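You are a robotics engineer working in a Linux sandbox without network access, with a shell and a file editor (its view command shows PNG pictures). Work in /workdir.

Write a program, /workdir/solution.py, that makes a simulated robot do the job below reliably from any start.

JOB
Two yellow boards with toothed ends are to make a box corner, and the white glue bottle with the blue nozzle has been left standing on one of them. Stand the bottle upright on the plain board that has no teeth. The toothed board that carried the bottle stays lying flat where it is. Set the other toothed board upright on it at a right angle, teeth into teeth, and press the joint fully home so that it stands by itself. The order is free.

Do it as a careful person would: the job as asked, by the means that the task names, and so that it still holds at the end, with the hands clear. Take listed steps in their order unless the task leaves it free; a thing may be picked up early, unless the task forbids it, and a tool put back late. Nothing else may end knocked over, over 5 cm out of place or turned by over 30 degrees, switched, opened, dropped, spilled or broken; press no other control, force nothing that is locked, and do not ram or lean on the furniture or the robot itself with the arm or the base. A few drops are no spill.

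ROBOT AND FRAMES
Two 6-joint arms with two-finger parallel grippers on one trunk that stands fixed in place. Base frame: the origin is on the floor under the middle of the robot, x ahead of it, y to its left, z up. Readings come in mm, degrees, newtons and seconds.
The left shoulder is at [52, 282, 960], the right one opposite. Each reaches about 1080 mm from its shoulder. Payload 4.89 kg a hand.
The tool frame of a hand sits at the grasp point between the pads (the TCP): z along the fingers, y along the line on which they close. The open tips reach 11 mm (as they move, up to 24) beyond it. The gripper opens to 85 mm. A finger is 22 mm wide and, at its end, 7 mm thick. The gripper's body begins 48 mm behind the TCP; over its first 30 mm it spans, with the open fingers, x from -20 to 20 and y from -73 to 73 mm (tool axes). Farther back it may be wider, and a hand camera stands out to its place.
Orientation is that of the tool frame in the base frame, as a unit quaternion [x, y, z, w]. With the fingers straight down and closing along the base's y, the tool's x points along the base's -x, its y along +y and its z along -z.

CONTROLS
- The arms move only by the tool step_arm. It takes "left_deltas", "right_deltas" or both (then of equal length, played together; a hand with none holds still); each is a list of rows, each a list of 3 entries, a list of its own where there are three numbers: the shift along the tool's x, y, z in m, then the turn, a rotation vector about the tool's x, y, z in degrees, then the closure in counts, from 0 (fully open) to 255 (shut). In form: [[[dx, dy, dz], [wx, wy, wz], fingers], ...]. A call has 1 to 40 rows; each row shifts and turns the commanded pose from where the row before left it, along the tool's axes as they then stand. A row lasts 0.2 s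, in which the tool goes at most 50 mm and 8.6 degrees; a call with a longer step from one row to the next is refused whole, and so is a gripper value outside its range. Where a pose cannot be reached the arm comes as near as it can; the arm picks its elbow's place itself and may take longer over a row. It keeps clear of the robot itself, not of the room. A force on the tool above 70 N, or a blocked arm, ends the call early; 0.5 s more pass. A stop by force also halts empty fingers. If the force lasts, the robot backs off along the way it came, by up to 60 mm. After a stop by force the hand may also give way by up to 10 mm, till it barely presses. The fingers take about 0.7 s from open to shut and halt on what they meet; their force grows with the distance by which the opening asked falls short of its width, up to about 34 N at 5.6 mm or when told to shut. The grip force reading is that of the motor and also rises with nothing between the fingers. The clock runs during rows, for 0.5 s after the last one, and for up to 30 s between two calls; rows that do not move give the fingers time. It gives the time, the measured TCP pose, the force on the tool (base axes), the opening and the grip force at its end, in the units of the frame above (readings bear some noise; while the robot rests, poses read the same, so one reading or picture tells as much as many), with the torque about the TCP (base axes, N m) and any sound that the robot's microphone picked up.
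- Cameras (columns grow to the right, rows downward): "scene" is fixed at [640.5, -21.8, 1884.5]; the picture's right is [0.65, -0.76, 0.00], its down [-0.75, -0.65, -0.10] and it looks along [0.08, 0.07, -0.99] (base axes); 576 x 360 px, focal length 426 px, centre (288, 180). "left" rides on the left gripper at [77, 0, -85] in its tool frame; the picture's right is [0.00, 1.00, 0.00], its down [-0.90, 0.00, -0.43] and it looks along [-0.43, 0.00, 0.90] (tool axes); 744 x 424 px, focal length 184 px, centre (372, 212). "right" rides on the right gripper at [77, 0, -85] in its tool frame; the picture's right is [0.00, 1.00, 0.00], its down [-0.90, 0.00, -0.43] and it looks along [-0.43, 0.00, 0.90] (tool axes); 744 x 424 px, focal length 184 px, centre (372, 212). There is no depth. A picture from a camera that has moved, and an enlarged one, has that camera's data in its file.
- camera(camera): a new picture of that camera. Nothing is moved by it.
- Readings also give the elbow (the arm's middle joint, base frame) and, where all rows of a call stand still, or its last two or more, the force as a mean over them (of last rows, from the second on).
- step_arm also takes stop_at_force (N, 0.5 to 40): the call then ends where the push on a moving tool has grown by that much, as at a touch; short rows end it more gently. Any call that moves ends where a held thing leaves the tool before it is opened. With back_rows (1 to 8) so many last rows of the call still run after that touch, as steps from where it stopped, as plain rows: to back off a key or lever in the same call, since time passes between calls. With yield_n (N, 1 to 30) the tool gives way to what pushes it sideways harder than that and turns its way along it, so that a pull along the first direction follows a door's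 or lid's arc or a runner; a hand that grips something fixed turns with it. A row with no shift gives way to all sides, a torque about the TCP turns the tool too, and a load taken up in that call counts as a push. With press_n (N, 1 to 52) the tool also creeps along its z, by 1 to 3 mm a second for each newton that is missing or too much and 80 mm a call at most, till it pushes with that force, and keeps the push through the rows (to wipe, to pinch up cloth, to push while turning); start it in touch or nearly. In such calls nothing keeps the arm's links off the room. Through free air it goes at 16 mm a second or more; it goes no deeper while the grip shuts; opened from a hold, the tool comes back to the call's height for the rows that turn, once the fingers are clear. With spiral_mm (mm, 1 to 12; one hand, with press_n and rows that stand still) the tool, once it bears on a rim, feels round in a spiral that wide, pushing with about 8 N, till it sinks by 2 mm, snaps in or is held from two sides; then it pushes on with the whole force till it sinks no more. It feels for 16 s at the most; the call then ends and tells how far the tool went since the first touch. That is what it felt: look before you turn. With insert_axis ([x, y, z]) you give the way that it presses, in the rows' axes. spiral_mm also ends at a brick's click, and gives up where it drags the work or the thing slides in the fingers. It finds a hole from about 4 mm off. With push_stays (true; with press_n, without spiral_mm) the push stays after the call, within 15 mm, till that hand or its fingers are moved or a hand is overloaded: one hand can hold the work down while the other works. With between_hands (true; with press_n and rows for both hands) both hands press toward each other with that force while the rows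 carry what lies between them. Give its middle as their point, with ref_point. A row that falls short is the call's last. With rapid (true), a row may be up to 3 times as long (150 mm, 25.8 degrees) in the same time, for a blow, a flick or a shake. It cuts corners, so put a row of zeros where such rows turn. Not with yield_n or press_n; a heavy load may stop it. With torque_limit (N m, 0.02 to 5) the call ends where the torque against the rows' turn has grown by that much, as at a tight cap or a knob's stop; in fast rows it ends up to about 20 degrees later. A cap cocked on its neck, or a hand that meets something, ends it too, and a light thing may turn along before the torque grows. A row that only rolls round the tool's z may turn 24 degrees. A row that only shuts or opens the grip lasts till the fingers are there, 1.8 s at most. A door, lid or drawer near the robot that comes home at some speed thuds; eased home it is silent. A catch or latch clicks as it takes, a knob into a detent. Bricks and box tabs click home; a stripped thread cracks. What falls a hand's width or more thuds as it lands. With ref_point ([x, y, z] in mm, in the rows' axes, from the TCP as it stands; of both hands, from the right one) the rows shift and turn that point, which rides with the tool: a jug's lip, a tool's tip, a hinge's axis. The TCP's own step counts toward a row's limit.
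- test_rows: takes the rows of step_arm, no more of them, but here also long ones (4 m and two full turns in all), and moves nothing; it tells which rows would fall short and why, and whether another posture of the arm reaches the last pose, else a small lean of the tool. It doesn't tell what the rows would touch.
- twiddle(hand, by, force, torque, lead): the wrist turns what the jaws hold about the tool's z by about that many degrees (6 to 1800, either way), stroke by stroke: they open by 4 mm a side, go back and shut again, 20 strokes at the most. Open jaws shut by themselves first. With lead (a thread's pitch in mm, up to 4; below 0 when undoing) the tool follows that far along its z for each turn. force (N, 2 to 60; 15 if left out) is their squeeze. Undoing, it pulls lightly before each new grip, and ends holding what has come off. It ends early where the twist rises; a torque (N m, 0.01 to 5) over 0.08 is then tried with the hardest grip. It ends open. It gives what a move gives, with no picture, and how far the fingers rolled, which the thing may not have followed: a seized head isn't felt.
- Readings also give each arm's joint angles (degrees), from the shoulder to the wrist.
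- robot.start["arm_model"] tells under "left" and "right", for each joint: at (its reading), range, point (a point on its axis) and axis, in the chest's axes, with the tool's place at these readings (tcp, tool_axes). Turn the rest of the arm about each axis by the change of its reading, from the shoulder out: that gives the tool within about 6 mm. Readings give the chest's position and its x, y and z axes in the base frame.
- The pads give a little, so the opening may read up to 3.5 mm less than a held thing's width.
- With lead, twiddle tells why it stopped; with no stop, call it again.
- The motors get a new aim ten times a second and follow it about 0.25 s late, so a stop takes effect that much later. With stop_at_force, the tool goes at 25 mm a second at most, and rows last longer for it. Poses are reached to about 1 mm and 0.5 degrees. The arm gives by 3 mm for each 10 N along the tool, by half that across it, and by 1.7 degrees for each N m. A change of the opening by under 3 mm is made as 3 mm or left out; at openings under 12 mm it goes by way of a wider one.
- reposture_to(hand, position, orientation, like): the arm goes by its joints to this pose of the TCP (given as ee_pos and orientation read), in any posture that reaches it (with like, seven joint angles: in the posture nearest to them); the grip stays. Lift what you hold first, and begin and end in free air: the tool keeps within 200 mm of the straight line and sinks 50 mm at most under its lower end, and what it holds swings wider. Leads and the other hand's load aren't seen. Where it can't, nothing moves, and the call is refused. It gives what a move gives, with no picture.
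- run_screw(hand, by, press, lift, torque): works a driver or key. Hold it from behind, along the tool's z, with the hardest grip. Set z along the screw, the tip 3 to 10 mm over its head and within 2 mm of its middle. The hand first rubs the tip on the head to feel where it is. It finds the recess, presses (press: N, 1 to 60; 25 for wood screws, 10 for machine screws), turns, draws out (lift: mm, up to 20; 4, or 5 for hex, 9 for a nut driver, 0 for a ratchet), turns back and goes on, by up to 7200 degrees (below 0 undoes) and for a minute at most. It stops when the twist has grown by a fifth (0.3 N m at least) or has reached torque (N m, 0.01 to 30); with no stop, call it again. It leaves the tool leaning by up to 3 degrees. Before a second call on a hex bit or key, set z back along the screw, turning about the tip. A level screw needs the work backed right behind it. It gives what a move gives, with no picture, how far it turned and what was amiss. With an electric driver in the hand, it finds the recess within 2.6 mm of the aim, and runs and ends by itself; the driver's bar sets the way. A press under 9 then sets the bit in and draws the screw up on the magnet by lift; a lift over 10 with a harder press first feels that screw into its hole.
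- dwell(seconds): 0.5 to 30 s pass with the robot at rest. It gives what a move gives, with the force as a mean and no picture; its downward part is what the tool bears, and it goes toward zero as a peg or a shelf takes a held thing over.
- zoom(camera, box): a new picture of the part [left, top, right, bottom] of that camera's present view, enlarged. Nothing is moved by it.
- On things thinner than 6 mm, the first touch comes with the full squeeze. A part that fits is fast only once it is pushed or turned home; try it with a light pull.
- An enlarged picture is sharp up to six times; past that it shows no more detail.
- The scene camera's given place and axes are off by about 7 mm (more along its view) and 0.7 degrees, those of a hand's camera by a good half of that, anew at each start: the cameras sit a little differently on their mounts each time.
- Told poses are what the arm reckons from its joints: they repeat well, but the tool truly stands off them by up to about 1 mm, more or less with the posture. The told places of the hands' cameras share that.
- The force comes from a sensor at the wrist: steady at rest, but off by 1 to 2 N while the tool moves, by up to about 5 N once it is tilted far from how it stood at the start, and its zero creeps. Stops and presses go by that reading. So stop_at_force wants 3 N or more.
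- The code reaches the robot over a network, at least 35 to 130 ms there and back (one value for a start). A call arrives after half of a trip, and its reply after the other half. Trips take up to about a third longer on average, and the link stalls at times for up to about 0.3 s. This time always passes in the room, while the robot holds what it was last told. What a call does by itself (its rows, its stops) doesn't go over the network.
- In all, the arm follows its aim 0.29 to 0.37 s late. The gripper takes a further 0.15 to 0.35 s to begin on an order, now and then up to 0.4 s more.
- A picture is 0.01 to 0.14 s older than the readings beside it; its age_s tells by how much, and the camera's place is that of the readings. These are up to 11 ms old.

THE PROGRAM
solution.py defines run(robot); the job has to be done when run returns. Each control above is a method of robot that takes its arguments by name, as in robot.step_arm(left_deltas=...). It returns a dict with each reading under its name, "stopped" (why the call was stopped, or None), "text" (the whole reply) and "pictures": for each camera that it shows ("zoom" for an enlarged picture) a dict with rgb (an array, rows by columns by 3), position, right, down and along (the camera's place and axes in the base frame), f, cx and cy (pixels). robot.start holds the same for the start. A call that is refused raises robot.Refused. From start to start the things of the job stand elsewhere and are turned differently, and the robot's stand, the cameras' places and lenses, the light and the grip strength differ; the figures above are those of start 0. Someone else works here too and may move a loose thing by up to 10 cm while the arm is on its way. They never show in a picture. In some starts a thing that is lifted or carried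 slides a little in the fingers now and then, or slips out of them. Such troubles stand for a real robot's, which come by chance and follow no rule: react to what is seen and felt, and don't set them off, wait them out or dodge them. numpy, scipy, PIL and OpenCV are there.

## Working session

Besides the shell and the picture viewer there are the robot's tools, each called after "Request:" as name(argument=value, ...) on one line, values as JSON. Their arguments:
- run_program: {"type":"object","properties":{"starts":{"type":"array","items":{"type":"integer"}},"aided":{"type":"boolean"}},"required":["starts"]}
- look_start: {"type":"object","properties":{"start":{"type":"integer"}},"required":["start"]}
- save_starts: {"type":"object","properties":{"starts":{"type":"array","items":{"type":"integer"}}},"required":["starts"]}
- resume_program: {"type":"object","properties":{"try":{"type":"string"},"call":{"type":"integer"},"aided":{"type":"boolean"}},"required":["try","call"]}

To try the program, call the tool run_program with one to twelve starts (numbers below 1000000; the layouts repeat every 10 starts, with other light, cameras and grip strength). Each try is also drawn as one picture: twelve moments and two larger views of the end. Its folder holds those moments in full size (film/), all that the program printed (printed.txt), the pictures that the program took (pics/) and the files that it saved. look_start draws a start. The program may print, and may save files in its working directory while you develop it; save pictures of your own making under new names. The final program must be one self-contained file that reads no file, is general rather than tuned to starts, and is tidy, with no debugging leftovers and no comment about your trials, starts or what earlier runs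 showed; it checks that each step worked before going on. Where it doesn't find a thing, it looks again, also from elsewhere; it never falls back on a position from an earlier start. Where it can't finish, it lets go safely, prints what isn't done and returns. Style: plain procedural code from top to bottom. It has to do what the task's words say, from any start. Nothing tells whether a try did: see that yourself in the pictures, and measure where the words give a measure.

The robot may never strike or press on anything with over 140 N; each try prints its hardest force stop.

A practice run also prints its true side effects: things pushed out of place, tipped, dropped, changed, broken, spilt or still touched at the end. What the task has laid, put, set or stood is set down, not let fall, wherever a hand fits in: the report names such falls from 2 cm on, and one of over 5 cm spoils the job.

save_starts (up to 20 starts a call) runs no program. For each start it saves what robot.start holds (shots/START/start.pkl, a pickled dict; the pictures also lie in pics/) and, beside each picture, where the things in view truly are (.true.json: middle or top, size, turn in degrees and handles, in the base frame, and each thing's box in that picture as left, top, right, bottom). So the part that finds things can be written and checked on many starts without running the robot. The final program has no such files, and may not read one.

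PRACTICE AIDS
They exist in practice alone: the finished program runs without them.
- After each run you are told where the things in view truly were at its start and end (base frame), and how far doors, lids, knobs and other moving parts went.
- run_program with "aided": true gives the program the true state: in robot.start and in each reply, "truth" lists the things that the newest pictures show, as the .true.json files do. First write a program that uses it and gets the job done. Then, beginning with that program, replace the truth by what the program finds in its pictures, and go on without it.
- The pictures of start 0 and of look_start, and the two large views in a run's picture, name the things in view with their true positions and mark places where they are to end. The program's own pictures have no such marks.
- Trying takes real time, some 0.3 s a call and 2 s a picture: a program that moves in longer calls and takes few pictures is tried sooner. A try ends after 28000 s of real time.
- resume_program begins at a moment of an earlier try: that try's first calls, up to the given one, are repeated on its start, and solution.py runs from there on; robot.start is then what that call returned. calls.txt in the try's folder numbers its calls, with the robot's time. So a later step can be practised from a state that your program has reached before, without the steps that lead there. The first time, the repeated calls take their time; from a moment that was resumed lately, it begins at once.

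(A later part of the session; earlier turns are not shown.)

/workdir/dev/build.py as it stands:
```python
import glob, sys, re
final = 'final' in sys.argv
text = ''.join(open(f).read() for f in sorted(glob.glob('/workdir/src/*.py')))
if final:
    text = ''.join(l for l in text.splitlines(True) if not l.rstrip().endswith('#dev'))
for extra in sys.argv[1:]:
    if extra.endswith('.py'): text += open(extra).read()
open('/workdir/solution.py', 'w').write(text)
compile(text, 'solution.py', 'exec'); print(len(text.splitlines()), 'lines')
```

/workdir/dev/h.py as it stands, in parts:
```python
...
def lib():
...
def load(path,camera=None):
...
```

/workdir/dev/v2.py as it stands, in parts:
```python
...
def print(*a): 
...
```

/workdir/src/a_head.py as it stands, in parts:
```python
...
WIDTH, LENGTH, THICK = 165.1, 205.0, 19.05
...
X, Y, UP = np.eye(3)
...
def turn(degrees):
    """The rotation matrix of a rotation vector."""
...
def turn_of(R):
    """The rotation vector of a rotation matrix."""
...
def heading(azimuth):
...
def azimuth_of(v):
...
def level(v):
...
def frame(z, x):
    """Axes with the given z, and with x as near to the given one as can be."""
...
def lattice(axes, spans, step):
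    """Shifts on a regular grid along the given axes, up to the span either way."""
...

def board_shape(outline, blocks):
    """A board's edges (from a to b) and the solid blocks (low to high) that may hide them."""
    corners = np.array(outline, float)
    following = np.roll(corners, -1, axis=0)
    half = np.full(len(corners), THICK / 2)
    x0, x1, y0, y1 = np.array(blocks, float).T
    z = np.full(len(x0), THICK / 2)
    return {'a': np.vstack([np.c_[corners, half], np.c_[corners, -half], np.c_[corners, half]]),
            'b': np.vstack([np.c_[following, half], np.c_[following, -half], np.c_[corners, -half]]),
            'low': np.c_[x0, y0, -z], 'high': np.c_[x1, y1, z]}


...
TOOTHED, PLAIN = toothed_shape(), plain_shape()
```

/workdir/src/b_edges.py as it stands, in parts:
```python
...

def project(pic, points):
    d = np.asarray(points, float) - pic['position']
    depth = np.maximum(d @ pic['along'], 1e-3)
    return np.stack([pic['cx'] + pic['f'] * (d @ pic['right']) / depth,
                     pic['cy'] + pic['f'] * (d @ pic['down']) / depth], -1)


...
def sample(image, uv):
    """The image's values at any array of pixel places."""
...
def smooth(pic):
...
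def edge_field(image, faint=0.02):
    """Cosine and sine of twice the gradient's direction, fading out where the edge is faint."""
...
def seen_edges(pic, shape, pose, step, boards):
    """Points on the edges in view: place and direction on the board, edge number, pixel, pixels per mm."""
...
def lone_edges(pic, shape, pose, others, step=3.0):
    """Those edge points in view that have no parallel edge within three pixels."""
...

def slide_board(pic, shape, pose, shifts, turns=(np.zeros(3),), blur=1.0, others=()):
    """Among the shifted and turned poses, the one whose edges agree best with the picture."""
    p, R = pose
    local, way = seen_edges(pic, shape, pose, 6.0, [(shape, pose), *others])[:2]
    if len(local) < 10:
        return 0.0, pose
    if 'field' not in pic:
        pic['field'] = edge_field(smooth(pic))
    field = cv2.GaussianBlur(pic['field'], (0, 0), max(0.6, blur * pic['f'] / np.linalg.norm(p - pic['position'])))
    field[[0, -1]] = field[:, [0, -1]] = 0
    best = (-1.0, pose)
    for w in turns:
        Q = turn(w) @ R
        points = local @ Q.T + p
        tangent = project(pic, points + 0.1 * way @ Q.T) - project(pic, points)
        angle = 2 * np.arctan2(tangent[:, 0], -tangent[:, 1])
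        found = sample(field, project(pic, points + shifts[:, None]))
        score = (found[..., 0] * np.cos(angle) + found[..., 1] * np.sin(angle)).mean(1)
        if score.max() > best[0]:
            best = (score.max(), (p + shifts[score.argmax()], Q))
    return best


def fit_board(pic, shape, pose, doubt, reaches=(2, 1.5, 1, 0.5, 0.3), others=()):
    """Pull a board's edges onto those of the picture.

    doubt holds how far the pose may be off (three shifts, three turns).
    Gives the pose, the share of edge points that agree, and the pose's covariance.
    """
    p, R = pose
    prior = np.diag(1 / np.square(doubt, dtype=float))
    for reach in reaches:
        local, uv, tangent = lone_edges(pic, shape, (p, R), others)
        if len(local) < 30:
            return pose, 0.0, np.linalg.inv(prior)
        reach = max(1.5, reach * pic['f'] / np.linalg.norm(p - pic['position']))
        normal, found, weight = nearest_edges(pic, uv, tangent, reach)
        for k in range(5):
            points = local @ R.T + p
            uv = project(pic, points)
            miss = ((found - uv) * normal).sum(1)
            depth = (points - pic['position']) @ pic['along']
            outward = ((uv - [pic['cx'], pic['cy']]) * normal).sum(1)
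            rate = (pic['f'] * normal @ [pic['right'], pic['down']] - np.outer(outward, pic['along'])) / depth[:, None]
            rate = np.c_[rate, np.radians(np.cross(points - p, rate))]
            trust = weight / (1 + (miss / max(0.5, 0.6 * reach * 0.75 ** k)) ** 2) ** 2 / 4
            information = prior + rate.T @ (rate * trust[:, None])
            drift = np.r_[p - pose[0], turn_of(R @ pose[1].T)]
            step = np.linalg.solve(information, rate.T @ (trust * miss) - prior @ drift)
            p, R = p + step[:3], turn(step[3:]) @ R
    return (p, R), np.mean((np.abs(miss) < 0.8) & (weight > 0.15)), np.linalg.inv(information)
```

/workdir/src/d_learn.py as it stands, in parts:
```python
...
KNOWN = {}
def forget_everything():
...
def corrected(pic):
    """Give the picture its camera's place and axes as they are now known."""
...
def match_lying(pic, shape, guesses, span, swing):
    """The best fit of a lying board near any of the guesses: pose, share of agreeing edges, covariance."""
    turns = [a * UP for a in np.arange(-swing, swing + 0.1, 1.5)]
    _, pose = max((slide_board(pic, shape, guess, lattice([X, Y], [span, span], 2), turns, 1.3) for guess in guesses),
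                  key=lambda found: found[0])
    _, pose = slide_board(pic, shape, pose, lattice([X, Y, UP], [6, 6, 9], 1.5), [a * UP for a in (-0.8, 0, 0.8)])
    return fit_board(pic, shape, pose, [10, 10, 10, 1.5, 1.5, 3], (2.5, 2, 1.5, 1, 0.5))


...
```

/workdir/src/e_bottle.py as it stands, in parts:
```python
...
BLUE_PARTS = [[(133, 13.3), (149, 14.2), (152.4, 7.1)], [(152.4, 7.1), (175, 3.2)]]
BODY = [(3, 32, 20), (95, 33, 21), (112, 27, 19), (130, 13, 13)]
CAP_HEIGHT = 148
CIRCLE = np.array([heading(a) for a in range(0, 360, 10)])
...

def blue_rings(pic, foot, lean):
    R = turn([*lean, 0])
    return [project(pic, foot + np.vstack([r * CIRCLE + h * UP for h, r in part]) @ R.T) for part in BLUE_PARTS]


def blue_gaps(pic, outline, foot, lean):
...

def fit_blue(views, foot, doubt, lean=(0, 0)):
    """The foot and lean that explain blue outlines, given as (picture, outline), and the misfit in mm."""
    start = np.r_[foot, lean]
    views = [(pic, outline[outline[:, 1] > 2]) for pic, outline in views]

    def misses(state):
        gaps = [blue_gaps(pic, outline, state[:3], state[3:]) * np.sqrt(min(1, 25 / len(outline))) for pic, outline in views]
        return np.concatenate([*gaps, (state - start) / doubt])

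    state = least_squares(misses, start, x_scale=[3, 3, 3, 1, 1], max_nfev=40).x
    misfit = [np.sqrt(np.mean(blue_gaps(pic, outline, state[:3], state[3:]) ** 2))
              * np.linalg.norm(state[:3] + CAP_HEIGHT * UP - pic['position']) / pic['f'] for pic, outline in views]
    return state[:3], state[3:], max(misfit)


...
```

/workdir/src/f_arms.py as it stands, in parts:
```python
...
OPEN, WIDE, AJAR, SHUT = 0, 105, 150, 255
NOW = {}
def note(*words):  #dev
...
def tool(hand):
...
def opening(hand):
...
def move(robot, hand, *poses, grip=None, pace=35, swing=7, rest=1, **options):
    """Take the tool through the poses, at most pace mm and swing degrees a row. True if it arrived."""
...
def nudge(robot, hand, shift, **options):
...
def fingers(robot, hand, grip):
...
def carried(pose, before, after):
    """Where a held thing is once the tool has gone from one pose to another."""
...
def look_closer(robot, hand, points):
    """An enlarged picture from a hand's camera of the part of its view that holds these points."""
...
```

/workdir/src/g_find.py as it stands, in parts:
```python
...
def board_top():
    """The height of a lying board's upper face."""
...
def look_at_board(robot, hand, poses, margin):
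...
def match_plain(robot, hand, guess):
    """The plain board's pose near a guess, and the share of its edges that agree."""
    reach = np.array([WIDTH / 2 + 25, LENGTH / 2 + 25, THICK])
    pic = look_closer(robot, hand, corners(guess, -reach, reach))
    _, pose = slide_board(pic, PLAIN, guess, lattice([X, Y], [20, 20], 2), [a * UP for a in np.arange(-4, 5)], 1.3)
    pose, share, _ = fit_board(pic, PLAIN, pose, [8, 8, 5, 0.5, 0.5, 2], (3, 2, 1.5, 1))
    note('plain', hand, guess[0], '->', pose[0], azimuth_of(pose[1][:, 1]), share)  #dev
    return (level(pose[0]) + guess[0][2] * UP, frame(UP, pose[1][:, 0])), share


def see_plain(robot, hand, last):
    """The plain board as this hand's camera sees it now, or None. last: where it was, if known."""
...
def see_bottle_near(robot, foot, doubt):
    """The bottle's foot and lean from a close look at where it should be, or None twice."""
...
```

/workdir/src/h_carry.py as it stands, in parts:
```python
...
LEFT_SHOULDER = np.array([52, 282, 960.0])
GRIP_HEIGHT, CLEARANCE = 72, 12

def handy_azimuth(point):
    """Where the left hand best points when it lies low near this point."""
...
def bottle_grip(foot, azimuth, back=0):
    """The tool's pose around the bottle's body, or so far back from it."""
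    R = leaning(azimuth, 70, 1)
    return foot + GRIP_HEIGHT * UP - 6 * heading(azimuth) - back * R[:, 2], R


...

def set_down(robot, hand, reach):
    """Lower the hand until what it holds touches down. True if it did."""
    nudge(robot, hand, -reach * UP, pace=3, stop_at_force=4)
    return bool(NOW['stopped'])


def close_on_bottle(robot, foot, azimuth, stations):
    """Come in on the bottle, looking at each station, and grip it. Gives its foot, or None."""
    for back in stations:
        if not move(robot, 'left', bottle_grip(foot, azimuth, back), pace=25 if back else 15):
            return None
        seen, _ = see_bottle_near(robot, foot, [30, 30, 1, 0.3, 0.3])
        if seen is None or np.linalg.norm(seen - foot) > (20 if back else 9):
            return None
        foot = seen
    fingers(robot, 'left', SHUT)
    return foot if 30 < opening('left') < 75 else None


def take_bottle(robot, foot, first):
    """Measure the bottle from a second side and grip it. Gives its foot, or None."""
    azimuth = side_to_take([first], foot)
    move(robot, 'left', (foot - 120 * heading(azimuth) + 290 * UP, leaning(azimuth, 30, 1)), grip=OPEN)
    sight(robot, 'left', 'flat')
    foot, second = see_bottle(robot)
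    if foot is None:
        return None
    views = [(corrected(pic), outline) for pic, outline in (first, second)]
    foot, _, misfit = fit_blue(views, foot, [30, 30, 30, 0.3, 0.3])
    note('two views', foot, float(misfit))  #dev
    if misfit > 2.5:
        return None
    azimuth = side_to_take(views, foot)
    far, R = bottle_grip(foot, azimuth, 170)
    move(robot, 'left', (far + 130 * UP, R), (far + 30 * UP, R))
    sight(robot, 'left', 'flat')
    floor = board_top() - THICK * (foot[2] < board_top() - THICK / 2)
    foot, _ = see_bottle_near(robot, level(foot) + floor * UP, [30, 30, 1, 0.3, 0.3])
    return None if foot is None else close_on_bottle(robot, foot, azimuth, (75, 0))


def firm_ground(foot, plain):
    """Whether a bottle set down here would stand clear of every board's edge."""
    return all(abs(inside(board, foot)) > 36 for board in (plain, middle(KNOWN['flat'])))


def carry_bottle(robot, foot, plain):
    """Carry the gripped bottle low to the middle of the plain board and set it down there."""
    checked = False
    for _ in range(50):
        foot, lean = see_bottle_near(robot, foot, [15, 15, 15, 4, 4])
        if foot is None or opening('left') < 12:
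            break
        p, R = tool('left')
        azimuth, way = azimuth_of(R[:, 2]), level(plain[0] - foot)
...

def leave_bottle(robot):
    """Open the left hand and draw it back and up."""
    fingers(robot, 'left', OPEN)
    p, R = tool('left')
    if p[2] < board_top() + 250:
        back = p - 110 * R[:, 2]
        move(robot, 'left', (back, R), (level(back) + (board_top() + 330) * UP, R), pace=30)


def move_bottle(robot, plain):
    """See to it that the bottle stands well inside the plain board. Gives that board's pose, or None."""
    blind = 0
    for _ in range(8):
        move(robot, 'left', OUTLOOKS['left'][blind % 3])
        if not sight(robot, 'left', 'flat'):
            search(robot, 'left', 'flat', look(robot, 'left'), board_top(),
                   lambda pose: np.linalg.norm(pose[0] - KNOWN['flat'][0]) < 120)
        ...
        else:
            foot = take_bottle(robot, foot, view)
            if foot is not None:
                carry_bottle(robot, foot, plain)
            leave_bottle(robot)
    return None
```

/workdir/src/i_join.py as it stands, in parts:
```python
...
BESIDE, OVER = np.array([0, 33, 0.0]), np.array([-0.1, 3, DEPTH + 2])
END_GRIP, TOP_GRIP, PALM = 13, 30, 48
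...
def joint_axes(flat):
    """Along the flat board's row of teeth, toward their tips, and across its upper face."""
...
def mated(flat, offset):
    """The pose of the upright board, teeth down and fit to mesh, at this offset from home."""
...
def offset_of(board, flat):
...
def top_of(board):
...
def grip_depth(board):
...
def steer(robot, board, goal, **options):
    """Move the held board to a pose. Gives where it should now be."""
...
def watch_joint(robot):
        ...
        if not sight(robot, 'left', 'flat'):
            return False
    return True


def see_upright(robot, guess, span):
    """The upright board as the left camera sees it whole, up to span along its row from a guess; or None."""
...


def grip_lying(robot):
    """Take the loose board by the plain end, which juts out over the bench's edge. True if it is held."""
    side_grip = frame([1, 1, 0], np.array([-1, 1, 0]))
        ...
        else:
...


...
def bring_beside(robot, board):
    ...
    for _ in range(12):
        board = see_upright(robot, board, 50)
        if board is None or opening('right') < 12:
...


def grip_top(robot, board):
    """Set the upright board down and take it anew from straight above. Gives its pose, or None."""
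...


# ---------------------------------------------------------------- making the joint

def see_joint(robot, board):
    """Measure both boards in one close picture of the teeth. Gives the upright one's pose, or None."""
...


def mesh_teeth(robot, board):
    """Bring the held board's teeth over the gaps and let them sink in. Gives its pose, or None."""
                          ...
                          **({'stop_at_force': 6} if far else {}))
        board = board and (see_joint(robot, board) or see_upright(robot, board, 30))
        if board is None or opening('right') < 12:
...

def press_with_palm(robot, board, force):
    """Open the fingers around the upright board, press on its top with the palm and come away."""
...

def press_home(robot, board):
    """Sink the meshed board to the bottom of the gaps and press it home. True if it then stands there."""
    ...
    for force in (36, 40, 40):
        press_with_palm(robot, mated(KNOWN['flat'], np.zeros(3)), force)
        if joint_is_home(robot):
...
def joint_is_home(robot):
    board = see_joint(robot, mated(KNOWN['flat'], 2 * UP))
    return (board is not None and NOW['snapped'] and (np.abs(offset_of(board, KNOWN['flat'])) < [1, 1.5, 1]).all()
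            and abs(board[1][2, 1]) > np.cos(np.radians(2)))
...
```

View /workdir/m.png

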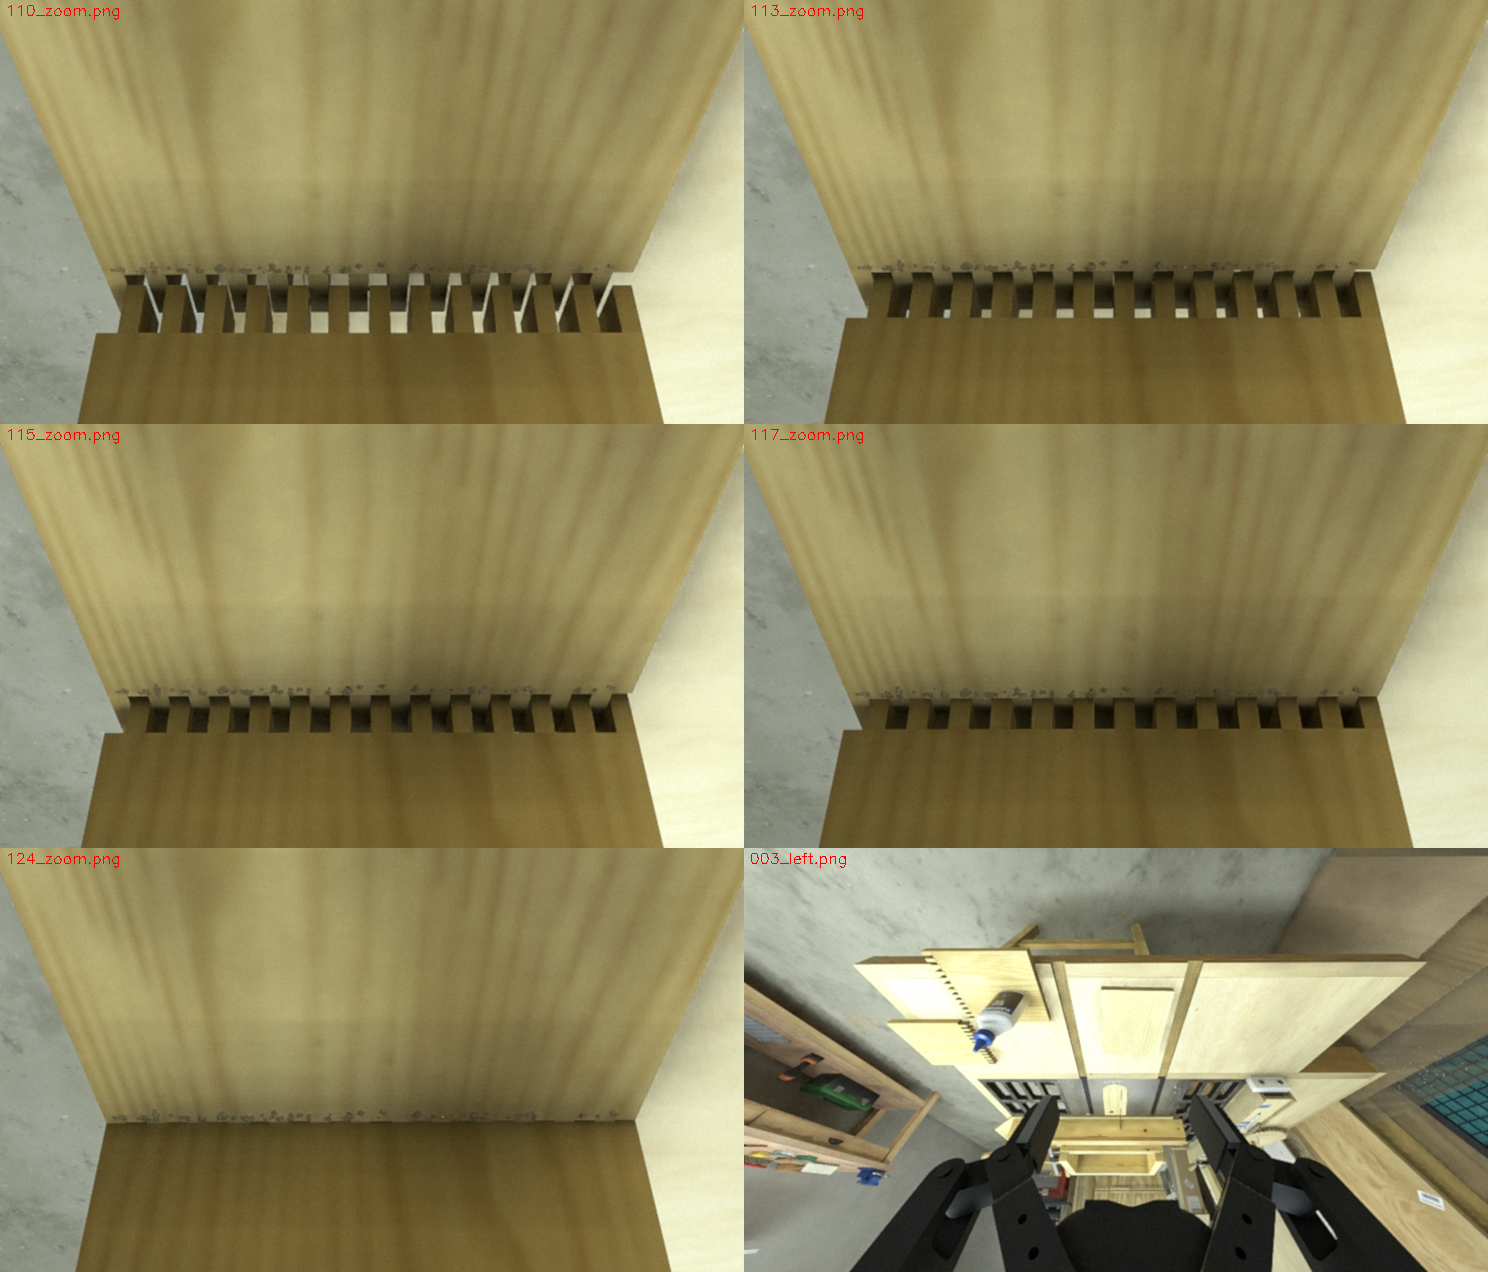

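```bash
cd /workdir && python3 - <<'E'
s=open('src/b_edges.py').read()
i=s.index('def slide_board'); j=s.index('def fit_board')
s=s[:i]+'''def slide_board(pic, shape, poses, shifts, blur=1.0, others=()):
    """Among all the poses with all the shifts, the one for whose edges the picture gives most evidence."""
    if 'field' not in pic:
        pic['field'] = edge_field(smooth(pic))
    pixels = blur * pic['f'] / np.linalg.norm(poses[0][0] - pic['position'])
    field = cv2.GaussianBlur(pic['field'], (0, 0), max(0.6, pixels))
    field[[0, -1]] = field[:, [0, -1]] = 0
    best = (-np.inf, poses[0])
    for p, R in poses:
        local, _, _, _, tangent = seen_edges(pic, shape, (p, R), 6.0, [(shape, (p, R)), *others])
        if len(local) < 10:
            continue
        angle = 2 * np.arctan2(tangent[:, 0], -tangent[:, 1])
        found = sample(field, project(pic, local @ R.T + p + shifts[:, None]))
        evidence = (found[..., 0] * np.cos(angle) + found[..., 1] * np.sin(angle) - CHANCE).sum(1)
        if evidence.max() > best[0]:
            best = (evidence.max(), (p + shifts[evidence.argmax()], R))
    return best[1]


'''+s[j:]
s=s.replace("def project(pic","CHANCE = 0.1\n\n\ndef project(pic",1)
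open('src/b_edges.py','w').write(s)
s=open('src/a_head.py').read()
s=s.replace('''def board_shape(''','''def swung(pose, axis, angles, pivot=None):
    """A pose turned by each of the angles about an axis, through its own origin or through the pivot."""
    p, R = pose
    pivot = p if pivot is None else pivot
    return [(pivot + turn(angle * axis) @ (p - pivot), turn(angle * axis) @ R) for angle in angles]


def board_shape(''',1)
open('src/a_head.py','w').write(s)
s=open('src/d_learn.py').read()
i=s.index("    turns = [a * UP"); j=s.index("    return fit_board(pic, shape, pose, [10")
s=s[:i]+'''    poses = [pose for guess in guesses for pose in swung(guess, UP, np.arange(-swing, swing + 0.1, 1.5))]
    pose = slide_board(pic, shape, poses, lattice([X, Y], [span, span], 2), 1.3)
    pose = slide_board(pic, shape, swung(pose, UP, (-0.8, 0, 0.8)), lattice([X, Y, UP], [6, 6, 9], 1.5))
'''+s[j:]
open('src/d_learn.py','w').write(s)
s=open('src/g_find.py').read()
s=s.replace("    _, pose = slide_board(pic, PLAIN, guess, lattice([X, Y], [20, 20], 2), [a * UP for a in np.arange(-4, 5)], 1.3)","    pose = slide_board(pic, PLAIN, swung(guess, UP, range(-4, 5)), lattice([X, Y], [20, 20], 2), 1.3)")
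open('src/g_find.py','w').write(s)
E
cat > dev/t9.py <<'E'
from h import *
g=lib(); globals().update({k:v for k,v in g.items() if not k.startswith('__')})
def test(run,n,mount,flat,off,depth=30):
    forget_everything(); KNOWN['left']=np.array(mount)
    pic=corrected(load('/workdir/runs/%s/pics/%s_zoom.png'%(run,n),'left'))
    flat=(np.array(flat),turn(180*UP))
    flat,sh,_=fit_board(pic,TOOTHED,flat,[2,2,1,.2,.2,.5],others=[(TOOTHED,mated(flat,np.array(off)))])
    guess=mated(flat,np.array(off,float)); others=[(TOOTHED,flat)]
    row,_,across=guess[1].T; out='%s %s %s'%(run,n,off)
    for ch in (0,.1,.2,.3):
      g['CHANCE']=ch; t=time.time()
      for twist in (1,15):
        poses=[p for drop in np.arange(-4,off[2]+2,1.5) for p in swung((guess[0]-drop*UP,guess[1]),across,np.arange(-twist,twist+.1,1+.5*(twist>1)),guess[0]+165*UP)]
        pose=slide_board(pic,TOOTHED,poses,lattice([row,across],[6,2],1),1.,others)
        pose,share,_=fit_board(pic,TOOTHED,pose,[2,2,2,.3,.5,.5],(1.5,1,.5,.3),others)
        if share>.7: break
      out+='\n     %.1f %s %s %.2f %.1fs'%(ch,offset_of(pose,flat),turn_of(pose[1]@guess[1].T),share,time.time()-t)
    print(out)
m20=[-0.67,-0.07,0.82,0.03,-0.23,-0.22]
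m21=eval([l for l in open('/workdir/runs/014_start21/log.txt') if 'sight left' in l][-1].split('mount')[1])
for n,off in (('101',(0,31.6,0)),('105',(0,31.6,0)),('107',(0,31.6,32)),('108',(0,31.6,32))): test('014_start20',n,m20,[697.7,-103.8,879.4],off)
for n,off in (('091',(-4,34,4)),('098',(-4,34,0)),('100',(-4,34,35)),('104',(0,2,21.5)),('110',(0,3,21)),('113',(0,3,16)),('115',(0,3,13)),('117',(0,1,12)),('124',(0,0,8)),('130',(0,0,8))): test('014_start21',n,m21,[698.8,-152.8,879.6],off)
E
cd dev && python3 t9.py
```

```text
014_start20 101 (0, 31.6, 0)
     0.0 [ 0.38 32.2  -0.24] [ 0.01 -0.01 -0.05] 0.93 0.1s
     0.1 [ 0.38 32.2  -0.24] [ 0.01 -0.01 -0.05] 0.93 0.1s
     0.2 [ 0.38 32.2  -0.24] [ 0.01 -0.01 -0.05] 0.93 0.1s
     0.3 [ 0.38 32.2  -0.24] [ 0.01 -0.01 -0.05] 0.93 0.1s
014_start20 105 (0, 31.6, 0)
     0.0 [ 0.5  32.16 -0.27] [ 0.01 -0.05 -0.1 ] 0.91 0.1s
     0.1 [ 0.5  32.16 -0.27] [ 0.01 -0.05 -0.1 ] 0.91 0.1s
     0.2 [ 0.5  32.16 -0.27] [ 0.01 -0.05 -0.1 ] 0.91 0.1s
     0.3 [ 0.5  32.16 -0.27] [ 0.01 -0.05 -0.1 ] 0.91 0.1s
014_start20 107 (0, 31.6, 32)
     0.0 [-23.93  32.45  13.91] [-0.01 -7.75 -0.08] 0.61 1.1s
     0.1 [-23.93  32.45  13.91] [-0.01 -7.75 -0.08] 0.61 1.1s
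     0.2 [-23.93  32.45  13.91] [-0.01 -7.75 -0.08] 0.61 1.1s
     0.3 [-23.93  32.45  13.91] [-0.01 -7.75 -0.08] 0.61 1.1s
014_start20 108 (0, 31.6, 32)
     0.0 [-23.93  33.06  13.08] [-0.   -9.02 -0.04] 0.65 1.2s
     0.1 [-23.93  33.06  13.08] [-0.   -9.02 -0.04] 0.65 1.1s
     0.2 [-23.93  33.06  13.08] [-0.   -9.02 -0.04] 0.65 1.1s
     0.3 [-23.93  33.06  13.08] [-0.   -9.02 -0.04] 0.65 1.1s
014_start21 091 (-4, 34, 4)
     0.0 [-3.57 34.09  0.37] [-0.01 -0.32 -0.13] 0.88 0.1s
     0.1 [-3.57 34.09  0.37] [-0.01 -0.32 -0.13] 0.88 0.1s
     0.2 [-3.57 34.09  0.37] [-0.01 -0.32 -0.13] 0.88 0.1s
     0.3 [-3.57 34.09  0.37] [-0.01 -0.32 -0.13] 0.88 0.1s
014_start21 098 (-4, 34, 0)
     0.0 [-4.19 33.92 -0.38] [-0.03 -0.13 -0.08] 0.81 0.1s
     0.1 [-4.19 33.92 -0.38] [-0.03 -0.13 -0.08] 0.81 0.1s
     0.2 [-4.19 33.92 -0.38] [-0.03 -0.13 -0.08] 0.81 0.1s
     0.3 [-4.19 33.92 -0.38] [-0.03 -0.13 -0.08] 0.81 0.1s
014_start21 100 (-4, 34, 35)
     0.0 [-4.24 33.99 35.28] [-0.01 -0.13 -0.15] 0.98 0.2s
     0.1 [-4.24 33.99 35.28] [-0.01 -0.13 -0.15] 0.98 0.2s
     0.2 [-4.24 33.99 35.28] [-0.01 -0.13 -0.15] 0.98 0.2s
     0.3 [-4.24 33.99 35.28] [-0.01 -0.13 -0.15] 0.98 0.2s
014_start21 104 (0, 2, 21.5)
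     0.0 [-0.51  2.26 21.69] [ 0.01 -0.25 -0.17] 0.89 0.1s
     0.1 [-0.51  2.26 21.69] [ 0.01 -0.25 -0.17] 0.89 0.1s
     0.2 [-0.51  2.26 21.69] [ 0.01 -0.25 -0.17] 0.89 0.1s
     0.3 [-0.51  2.26 21.69] [ 0.01 -0.25 -0.17] 0.89 0.1s
014_start21 110 (0, 3, 21)
     0.0 [-0.16  3.15 20.88] [ 0.   -0.27 -0.17] 0.88 0.1s
     0.1 [-0.16  3.15 20.88] [ 0.   -0.27 -0.17] 0.88 0.1s
     0.2 [-0.16  3.15 20.88] [ 0.   -0.27 -0.17] 0.88 0.1s
     0.3 [-0.16  3.15 20.88] [ 0.   -0.27 -0.17] 0.88 0.1s
014_start21 113 (0, 3, 16)
     0.0 [-0.19  3.08 18.79] [ 0.05 -0.08 -0.22] 0.65 0.6s
     0.1 [-0.19  3.08 18.79] [ 0.05 -0.08 -0.22] 0.65 0.6s
     0.2 [-0.21  3.07 15.98] [ 0.04 -0.09 -0.24] 0.87 0.1s
     0.3 [0.02 3.32 1.79] [-0.01  0.01  0.06] 0.67 0.6s
014_start21 115 (0, 3, 13)
     0.0 [-0.19  3.31 18.28] [ 0.01 -0.15 -0.29] 0.45 0.6s
     0.1 [-0.18  3.29 12.24] [ 0.01 -0.13 -0.29] 0.91 0.1s
     0.2 [-0.18  3.29 12.24] [ 0.01 -0.13 -0.29] 0.91 0.1s
     0.3 [0.11 3.36 1.31] [-0.01  0.03  0.09] 0.75 0.1s
014_start21 117 (0, 1, 12)
     0.0 [-0.09  0.76 11.81] [ 0.02 -0.06 -0.21] 0.91 0.1s
     0.1 [-0.09  0.76 11.81] [ 0.02 -0.06 -0.21] 0.91 0.1s
     0.2 [-0.09  0.76 11.81] [ 0.02 -0.06 -0.21] 0.91 0.1s
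     0.3 [0.1  0.9  1.93] [-0.02  0.05  0.03] 0.71 0.1s
014_start21 124 (0, 0, 8)
     0.0 [-0.06  0.72 -0.  ] [ 0.01 -0.03  0.  ] 1.00 0.1s
     0.1 [-0.06  0.72 -0.  ] [ 0.01 -0.03  0.  ] 1.00 0.1s
     0.2 [-0.06  0.72 -0.  ] [ 0.01 -0.03  0.  ] 1.00 0.1s
     0.3 [-0.06  0.72 -0.  ] [ 0.01 -0.03  0.  ] 1.00 0.1s
014_start21 130 (0, 0, 8)
     0.0 [-0.05  0.74 -0.  ] [ 0.01 -0.04  0.  ] 1.00 0.1s
     0.1 [-0.05  0.74 -0.  ] [ 0.01 -0.04  0.  ] 1.00 0.1s
     0.2 [-0.05  0.74 -0.  ] [ 0.01 -0.04  0.  ] 1.00 0.1s
     0.3 [-0.05  0.74 -0.  ] [ 0.01 -0.04  0.  ] 1.00 0.1s
```

```bash
cd /workdir && cat > dev/t9.py <<'E'
from h import *
g=lib(); globals().update({k:v for k,v in g.items() if not k.startswith('__')})
def match_upright(pic, guess, span, flat):
    others = [(TOOTHED, flat)]
    row, _, across = guess[1].T
    top = top_of(guess)
    best = (-np.inf, None, 0)
    for twists in ((-1, 0, 1), np.arange(-18, 19, 1.5)):
        for drop in np.arange(-3, max(0, offset_of(guess, flat)[2]) + 2, 3):
            poses = swung((guess[0] - drop * UP, guess[1]), across, twists, top - (drop+30) * UP)
            pose = slide_board(pic, TOOTHED, poses, lattice([row, across, UP], [span, 3, 1], 1), 1.0, others)
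            pose, share, _ = fit_board(pic, TOOTHED, pose, [3, 3, 3, 0.4, 1, 0.7], (1.5, 1, 0.5, 0.3), others)
            merit = len(lone_edges(pic, TOOTHED, pose, others)[0]) * (share - 0.5)
            if V: print('        ',drop,offset_of(pose,flat),round(share,2),round(merit))
            if merit > best[0]: best = (merit, pose, share)
        if best[2] > 0.75: break
    return best
V=len(sys.argv)>1
def test(run,n,mount,flat,off,depth=30):
    forget_everything(); KNOWN['left']=np.array(mount)
    pic=corrected(load('/workdir/runs/%s/pics/%s_zoom.png'%(run,n),'left'))
    flat=(np.array(flat),turn(180*UP))
    flat,sh,_=fit_board(pic,TOOTHED,flat,[2,2,1,.2,.2,.5],others=[(TOOTHED,mated(flat,np.array(off)))])
    guess=mated(flat,np.array(off,float)); t=time.time()
    merit,pose,share=match_upright(pic,guess,6,flat)
    print(run,n,off,offset_of(pose,flat),turn_of(pose[1]@guess[1].T),'%.2f %.0f %.1fs'%(share,merit,time.time()-t))
m20=[-0.67,-0.07,0.82,0.03,-0.23,-0.22]
m21=eval([l for l in open('/workdir/runs/014_start21/log.txt') if 'sight left' in l][-1].split('mount')[1])
for n,off in (('101',(0,31.6,0)),('105',(0,31.6,0)),('107',(0,31.6,32)),('108',(0,31.6,32))): test('014_start20',n,m20,[697.7,-103.8,879.4],off)
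for n,off in (('091',(-4,34,4)),('098',(-4,34,0)),('100',(-4,34,35)),('104',(0,2,21.5)),('110',(0,3,21)),('113',(0,3,16)),('115',(0,3,13)),('117',(0,1,12)),('124',(0,0,8)),('130',(0,0,8))): test('014_start21',n,m21,[698.8,-152.8,879.6],off)
E
cd dev && python3 t9.py; python3 t9.py v | tail -52
```

```text
014_start20 101 (0, 31.6, 0) [ 0.38 31.87  0.1 ] [ 0.06  0.06 -0.09] 0.94 72 0.1s
014_start20 105 (0, 31.6, 0) [ 0.5  31.94 -0.01] [ 0.06 -0.02 -0.15] 0.93 74 0.1s
014_start20 107 (0, 31.6, 32) [-23.93  32.53  13.62] [-0.08 -8.68 -0.22] 0.68 43 2.0s
014_start20 108 (0, 31.6, 32) [-23.87  32.71  13.36] [-0.02 -9.04 -0.07] 0.66 31 2.0s
014_start21 091 (-4, 34, 4) [-3.75 34.08  0.28] [-0.06 -0.79 -0.12] 0.90 62 0.2s
014_start21 098 (-4, 34, 0) [-4.2  33.85 -0.31] [-0.02 -0.14 -0.11] 0.82 59 0.1s
014_start21 100 (-4, 34, 35) [-4.24 34.01 35.28] [-0.01 -0.12 -0.16] 0.98 96 0.7s
014_start21 104 (0, 2, 21.5) [-0.5   2.2  21.77] [ 0.03 -0.26 -0.19] 0.90 92 0.4s
014_start21 110 (0, 3, 21) [-0.15  3.12 20.93] [ 0.01 -0.31 -0.15] 0.89 89 0.4s
014_start21 113 (0, 3, 16) [-0.2   2.98 16.04] [ 0.07  0.14 -0.44] 0.90 68 0.3s
014_start21 115 (0, 3, 13) [-0.2   3.16 12.36] [ 0.07 -0.07 -0.39] 0.95 60 0.3s
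014_start21 117 (0, 1, 12) [-0.09  0.74 11.82] [ 0.05 -0.01 -0.27] 0.94 55 0.3s
014_start21 124 (0, 0, 8) [-0.19  0.72 -0.98] [ 0.01 -0.21 -0.02] 1.00 18 0.2s
014_start21 130 (0, 0, 8) [-0.18  0.74 -0.98] [ 0.01 -0.22 -0.02] 1.00 18 0.2s
         6.0 [-0.57  2.36 15.21] 0.6 18
         9.0 [-0.49  2.35 13.26] 0.71 29
         12.0 [-0.38  2.38 10.3 ] 0.58 9
         15.0 [-0.69  2.55  8.24] 0.55 5
         18.0 [-0.36  2.45  2.24] 0.76 15
         21.0 [-0.36  2.46  2.21] 0.78 17
014_start21 104 (0, 2, 21.5) [-0.5   2.2  21.77] [ 0.03 -0.26 -0.19] 0.90 92 0.4s
         -3.0 [-0.15  3.06 21.01] 0.87 84
         0.0 [-0.15  3.12 20.93] 0.89 89
         3.0 [-0.16  3.22 20.79] 0.86 81
         6.0 [-0.26  3.47 19.73] 0.62 28
         9.0 [-0.23  3.25 13.94] 0.68 24
         12.0 [-0.06  3.26  9.42] 0.6 10
         15.0 [-0.02  3.3   8.26] 0.62 12
         18.0 [-0.04  3.33  1.54] 0.8 18
         21.0 [-0.08  3.34  1.45] 0.78 17
014_start21 110 (0, 3, 21) [-0.15  3.12 20.93] [ 0.01 -0.31 -0.15] 0.89 89 0.4s
         -3.0 [-0.21  3.04 16.01] 0.88 64
         0.0 [-0.2   2.98 16.04] 0.9 68
         3.0 [-0.21  3.1  15.93] 0.86 62
         6.0 [-0.18  3.14 12.42] 0.8 40
         9.0 [-0.35  3.3   9.3 ] 0.68 19
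         12.0 [-0.2   3.27  2.42] 0.75 15
         15.0 [0.04 3.3  1.88] 0.7 12
         18.0 [-0.03  3.29 -1.  ] 0.88 13
014_start21 113 (0, 3, 16) [-0.2   2.98 16.04] [ 0.07  0.14 -0.44] 0.90 68 0.3s
         -3.0 [-0.2   3.16 12.36] 0.95 60
         0.0 [-0.2   3.19 12.33] 0.95 59
         3.0 [-0.2   3.24 12.28] 0.94 58
         6.0 [-0.34  3.4   9.44] 0.67 19
         9.0 [-0.18  3.33  2.07] 0.82 19
         12.0 [-0.18  3.36  2.02] 0.82 20
014_start21 115 (0, 3, 13) [-0.2   3.16 12.36] [ 0.07 -0.07 -0.39] 0.95 60 0.3s
         -3.0 [-0.09  0.74 11.82] 0.94 55
         0.0 [-0.09  0.76 11.81] 0.93 54
         3.0 [-0.1   0.82 11.77] 0.9 50
         6.0 [-0.5   2.09 10.57] 0.67 20
         9.0 [-0.21  0.95  2.35] 0.72 15
         12.0 [-0.09  0.89  2.29] 0.74 17
014_start21 117 (0, 1, 12) [-0.09  0.74 11.82] [ 0.05 -0.01 -0.27] 0.94 55 0.2s
         -3.0 [-0.07  0.73 11.92] 0.23 -34
         0.0 [-0.07  0.71  9.02] 0.3 -21
         3.0 [-1.61 -2.95  3.01] 0.54 4
         6.0 [-0.08  0.7   1.41] 0.62 7
         9.0 [-0.19  0.72 -0.98] 1.0 18
014_start21 124 (0, 0, 8) [-0.19  0.72 -0.98] [ 0.01 -0.21 -0.02] 1.00 18 0.2s
         -3.0 [-1.01  2.74 12.  ] 0.14 -48
         0.0 [-0.05  0.75  9.  ] 0.3 -21
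         3.0 [-1.71 -3.28  3.33] 0.54 4
         6.0 [-0.05  0.73  1.05] 0.58 5
         9.0 [-0.18  0.74 -0.98] 1.0 18
014_start21 130 (0, 0, 8) [-0.18  0.74 -0.98] [ 0.01 -0.22 -0.02] 1.00 18 0.2s
```

```bash
cd /workdir && python3 - <<'E'
s=open('src/b_edges.py').read()
s=s.replace("CHANCE = 0.1\n\n\n","").replace("- CHANCE).sum(1)","- 0.15).sum(1)")
open('src/b_edges.py','w').write(s)

s=open('src/e_bottle.py').read()
s=s.replace("CAP_HEIGHT = 148","GRIP_HEIGHT, CAP_HEIGHT = 72, 148")
s=s.replace('''def blue_rings(pic, foot, lean):
    R = turn([*lean, 0])
    return [project(pic, foot + np.vstack([r * CIRCLE + h * UP for h, r in part]) @ R.T) for part in BLUE_PARTS]
''','''def blue_rings(pic, foot, lean):
    """The rings of cap and nozzle in the picture; the bottle leans about the place where it is gripped."""
    parts = [np.vstack([r * CIRCLE + (h - GRIP_HEIGHT) * UP for h, r in part]) for part in BLUE_PARTS]
    return [project(pic, foot + GRIP_HEIGHT * UP + part @ turn([*lean, 0]).T) for part in parts]
''')
s=s.replace("def fit_blue(views, foot, doubt, lean=(0, 0)):","def fit_blue(views, foot, doubt):").replace("np.r_[foot, lean]","np.r_[foot, 0, 0]")
open('src/e_bottle.py','w').write(s)

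s=open('src/h_carry.py').read()
s=s.replace("GRIP_HEIGHT, CLEARANCE = 72, 12","CLEARANCE, SHORT_OF_MIDDLE = 12, 6").replace("- 6 * heading(azimuth)","- SHORT_OF_MIDDLE * heading(azimuth)")
i=s.index('def close_on_bottle'); j=s.index('def take_bottle')
s=s[:i]+'''def close_on_bottle(robot, foot, azimuth, stations):
    """Come in on the bottle, looking at each station, and grip it. True if it is held."""
    for back in stations:
        if not move(robot, 'left', bottle_grip(foot, azimuth, back), pace=25 if back else 15):
            return False
        seen, _ = see_bottle_near(robot, foot, [30, 30, 1, 0.3, 0.3])
        if seen is None or np.linalg.norm(seen - foot) > (20 if back else 9):
            return False
        foot = seen
    fingers(robot, 'left', SHUT)
    return 30 < opening('left') < 75


'''+s[j:]
i=s.index('def take_bottle'); j=s.index('def firm_ground')
t=s[i:j].replace("Gives its foot, or None.","True if it is held.").replace("return None if foot is None else close_on_bottle","return foot is not None and close_on_bottle").replace("return None","return False")
s=s[:i]+t+s[j:]
i=s.index('def carry_bottle'); j=s.index('def leave_bottle')
s=s[:i]+'''def carry_bottle(robot, plain):
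    """Carry the gripped bottle low to the middle of the plain board, watching how it sits in the fingers."""
    hang, checked = GRIP_HEIGHT, False
    for _ in range(50):
        p, R = tool('left')
        azimuth = azimuth_of(R[:, 2])
        foot, lean = see_bottle_near(robot, p + SHORT_OF_MIDDLE * heading(azimuth) - hang * UP, [2, 2, 15, 6, 6])
        if foot is None or opening('left') < 12:
            return
        hang, way, rise = p[2] - foot[2], level(plain[0] - foot), board_top() + CLEARANCE - foot[2]
        distance = np.linalg.norm(way)
        if np.linalg.norm(lean) > 5:
            move(robot, 'left', (p + max(rise, 0) * UP, turn([*-lean, 0]) @ R), pace=12, swing=4)
        elif distance < 10:
            seen = None if checked else see_plain(robot, 'right', plain)
            if seen is None or np.linalg.norm(seen[0] - plain[0]) < 20:
                return
            plain, checked = seen, True
        elif hang > GRIP_HEIGHT + 18 and firm_ground(foot, plain):
            set_down(robot, 'left')
            fingers(robot, 'left', OPEN)
            if not close_on_bottle(robot, level(foot) + (tool('left')[0][2] - hang) * UP, azimuth, (0,)):
                return
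            hang = GRIP_HEIGHT
        elif rise > 4:
            nudge(robot, 'left', rise * UP, pace=12)
        else:
            part = 1 / np.ceil(distance / 40)
            Q = turn(part * np.clip(handy_azimuth(plain[0]) - azimuth, -distance / 4, distance / 4) * UP)
            move(robot, 'left', (foot + part * way + Q @ (p - foot) + rise * UP, Q @ R), pace=12)


'''+s[j:]
s=s.replace('''def set_down(robot, hand, reach):
    """Lower the hand until what it holds touches down. True if it did."""
    nudge(robot, hand, -reach * UP, pace=3, stop_at_force=4)
    return bool(NOW['stopped'])
''','''def set_down(robot, hand):
    """If the fingers are shut on something, lower it until it touches down."""
    if NOW['grip'][hand] == SHUT and opening(hand) > 10:
        nudge(robot, hand, -48 * UP, pace=3, stop_at_force=4)
''')
s=s.replace('''    """Open the left hand and draw it back and up."""
''','''    """Set the bottle down, open the left hand and draw it back and up."""
    set_down(robot, 'left')
''')
s=s.replace('''            foot = take_bottle(robot, foot, view)
            if foot is not None:
                carry_bottle(robot, foot, plain)
''','''            if take_bottle(robot, foot, view):
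                carry_bottle(robot, plain)
''')
open('src/h_carry.py','w').write(s)

s=open('src/i_join.py').read()
i=s.index('def see_upright'); j=s.index('def grip_lying')
s=s[:i]+'''def match_upright(pic, guess, spans):
    """The upright board near a guess, or None. It may have slid down and twisted in the fingers.

    Every height is tried by itself, since rows of teeth also fit fairly well at wrong heights.
    """
    others = [(TOOTHED, KNOWN['flat'])]
    row, _, across = guess[1].T
    best, best_merit, best_share = None, 0, 0
    for twists, span in (((-1, 0, 1), spans[0]), (np.arange(-18, 19, 1.5), max(spans[0], 36))):
        shifts = lattice([row, across, UP], [span, spans[1], 1.5], 1.5)
        for drop in np.arange(-3, max(0, offset_of(guess, KNOWN['flat'])[2]) + 2, 3):
            pose = slide_board(pic, TOOTHED, swung((guess[0] - drop * UP, guess[1]), across, twists), shifts, 1.0, others)
            pose, share, _ = fit_board(pic, TOOTHED, pose, [3, 3, 3, 0.4, 1, 0.7], (1.5, 1, 0.5, 0.3), others)
            merit = len(lone_edges(pic, TOOTHED, pose, others)[0]) * (share - 0.5)
            if merit > best_merit:
                best, best_merit, best_share = pose, merit, share
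        if best_share > 0.75:
            break
    if best:  #dev
        note('upright', offset_of(guess, KNOWN['flat']), '->', offset_of(best, KNOWN['flat']), turn_of(best[1] @ mated(KNOWN['flat'], OVER)[1].T), best_share, float(best_merit), 'depth', float(grip_depth(best)))  #dev
    return best if best_share > 0.65 else None


def see_upright(robot, guess, spans=(30, 3)):
    """The upright board as the left camera sees it whole, or None. spans: how far along and across it may be."""
    return match_upright(look_at_board(robot, 'left', [guess], spans[0]), guess, spans)


'''+s[j:]
s=s.replace("see_upright(robot, board, 50)","see_upright(robot, board, (45, 6))")
i=s.index('def grip_top'); j=s.index('# ---------------------------------------------------------------- making')
s=s[:i]+'''def from_top(board, depth):
    """The tool straight over the middle of the upright board, its camera toward the robot."""
    row = board[1][:, 0]
    return top_of(board) - depth * UP, frame(-UP, -row * np.sign(row[0]))


def grip_top(robot, board):
    """Set the upright board down and take it anew from straight above. Gives its pose, or None."""
    upright = (board[0], frame(level(board[1][:, 2]), level(board[1][:, 0])))
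    if board[1][2, 1] > -np.cos(np.radians(1.5)):
        board = steer(robot, board, upright, pace=8, swing=3)
    before = tool('right')
    set_down(robot, 'right')
    board = carried(board, before, tool('right'))
    fingers(robot, 'right', AJAR)
    board = see_upright(robot, board)
    if board is None:
        return None
    (p, R), (goal, down) = tool('right'), from_top(board, TOP_GRIP)
    move(robot, 'right', (p, down), (goal - R[:, 1] * ((goal - p) @ R[:, 1]), down), pace=8, swing=6)
    fingers(robot, 'right', SHUT)
    return see_upright(robot, board) if abs(opening('right') - THICK) < 4 else None


'''+s[j:]
i=s.index('def see_joint'); j=s.index('def mesh_teeth')
s=s[:i]+'''def see_joint(robot, guess):
    """Measure both boards in one close picture of the teeth. Gives the upright one's pose, or None."""
    flat = KNOWN['flat']
    marks = np.array([(-84, -35, 45), (84, -35, 45), (0, -90, 10), (0, 15, 48)])
    pic = look_closer(robot, 'left', flat[0] + marks @ joint_axes(flat).T)
    board = match_upright(pic, guess, (5, 3)) or see_upright(robot, guess)
    if board:
        flat, share, _ = fit_board(pic, TOOTHED, flat, [2, 2, 0.5, 0.1, 0.1, 0.5], others=[(TOOTHED, board)])
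        if share > 0.55:
            KNOWN['flat'] = flat
        note('joint', offset_of(board, flat), 'flat', flat[0], share)  #dev
    return board


'''+s[j:]
s=s.replace("board = board and (see_joint(robot, board) or see_upright(robot, board, 30))","board = board and see_joint(robot, board)")
i=s.index('def press_with_palm'); j=s.index('def press_home')
s=s[:i]+'''def press_with_palm(robot, force):
    """Open the fingers around the meshed board, press on its top with the palm and come away."""
    home = mated(KNOWN['flat'], np.zeros(3))
    fingers(robot, 'right', WIDE)
    move(robot, 'right', from_top(home, PALM - 14), pace=15, stop_at_force=10)
    move(robot, 'right', from_top(home, PALM + 26), pace=2, stop_at_force=force)
    move(robot, 'right', from_top(home, -35), pace=20)


'''+s[j:]
s=s.replace("press_with_palm(robot, mated(KNOWN['flat'], np.zeros(3)), force)","press_with_palm(robot, force)").replace("mated(KNOWN['flat'], 2 * UP))","mated(KNOWN['flat'], 9 * UP))")
s=s.replace("< [1, 1.5, 1]).all()","< [1, 2, 1.5]).all()")
open('src/i_join.py','w').write(s)
E
python3 dev/build.py
```

```text
1111 lines
```

Request:
run_program(starts=[20,22,23,24])

```text
start 20: the program ran to its end; ended at 128 s after 102 calls; force stops 0; side effects: none; picture: runs/015_start20/film.png
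truly, at the start (base frame, mm): glue bottle middle [710.0, 30.0, 976.0], turned -90.0 degrees; uncut blank middle [760.0, 303.0, 879.0], turned 12.0 degrees; yellow pine side board middle [697.0, -10.0, 879.0], turned -90.0 degrees; yellow pine end board middle [865.0, -233.0, 879.0], turned 90.0 degrees
truly, at the end (base frame, mm): glue bottle middle [763.0, 306.0, 976.0], turned -71.0 degrees; uncut blank middle [760.0, 303.0, 879.0], turned 12.0 degrees; yellow pine side board middle [698.0, -10.0, 879.0], turned -90.0 degrees; yellow pine end board middle [699.0, -103.0, 973.0], turned -90.0 degrees
bottle True joined True 127.9

start 22: the program ran to its end; ended at 151 s after 124 calls; force stops 0; side effects: none; picture: runs/015_start22/film.png
truly, at the start (base frame, mm): glue bottle middle [760.0, 30.0, 976.0], turned -90.0 degrees; uncut blank middle [809.0, 482.0, 879.0], turned -72.0 degrees; yellow pine side board middle [747.0, -10.0, 879.0], turned -90.0 degrees
truly, at the end (base frame, mm): glue bottle middle [805.0, 483.0, 976.0], turned -58.0 degrees; uncut blank middle [809.0, 482.0, 879.0], turned -72.0 degrees; yellow pine side board middle [748.0, -10.0, 879.0], turned -90.0 degrees; yellow pine end board middle [748.0, -103.0, 973.0], turned -90.0 degrees
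bottle True joined True 151.0

start 23: the program ran to its end; ended at 129 s after 98 calls; force stops 0; side effects: none; picture: runs/015_start23/film.png
truly, at the start (base frame, mm): glue bottle middle [710.0, 30.0, 976.0], turned -90.0 degrees; uncut blank middle [762.0, 277.0, 879.0], turned -152.0 degrees; yellow pine side board middle [697.0, -10.0, 879.0], turned -90.0 degrees
truly, at the end (base frame, mm): glue bottle middle [772.0, 277.0, 976.0], turned -73.0 degrees; uncut blank middle [762.0, 277.0, 879.0], turned -152.0 degrees; yellow pine side board middle [698.0, -10.0, 879.0], turned -90.0 degrees; yellow pine end board middle [698.0, -103.0, 973.0], turned -90.0 degrees
bottle True joined True 128.4

start 24: the program ran to its end; ended at 146 s after 119 calls; force stops 0; side effects: none; picture: runs/015_start24/film.png
truly, at the start (base frame, mm): glue bottle middle [660.0, -20.0, 976.0], turned -90.0 degrees; uncut blank middle [744.0, 406.0, 879.0], turned -60.0 degrees; yellow pine side board middle [647.0, -60.0, 879.0], turned -90.0 degrees
truly, at the end (base frame, mm): glue bottle middle [743.0, 403.0, 976.0], turned -67.0 degrees; uncut blank middle [744.0, 406.0, 879.0], turned -60.0 degrees; yellow pine side board middle [648.0, -60.0, 879.0], turned -90.0 degrees; yellow pine end board middle [648.0, -153.0, 973.0], turned -90.0 degrees
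bottle True joined True 146.0
```

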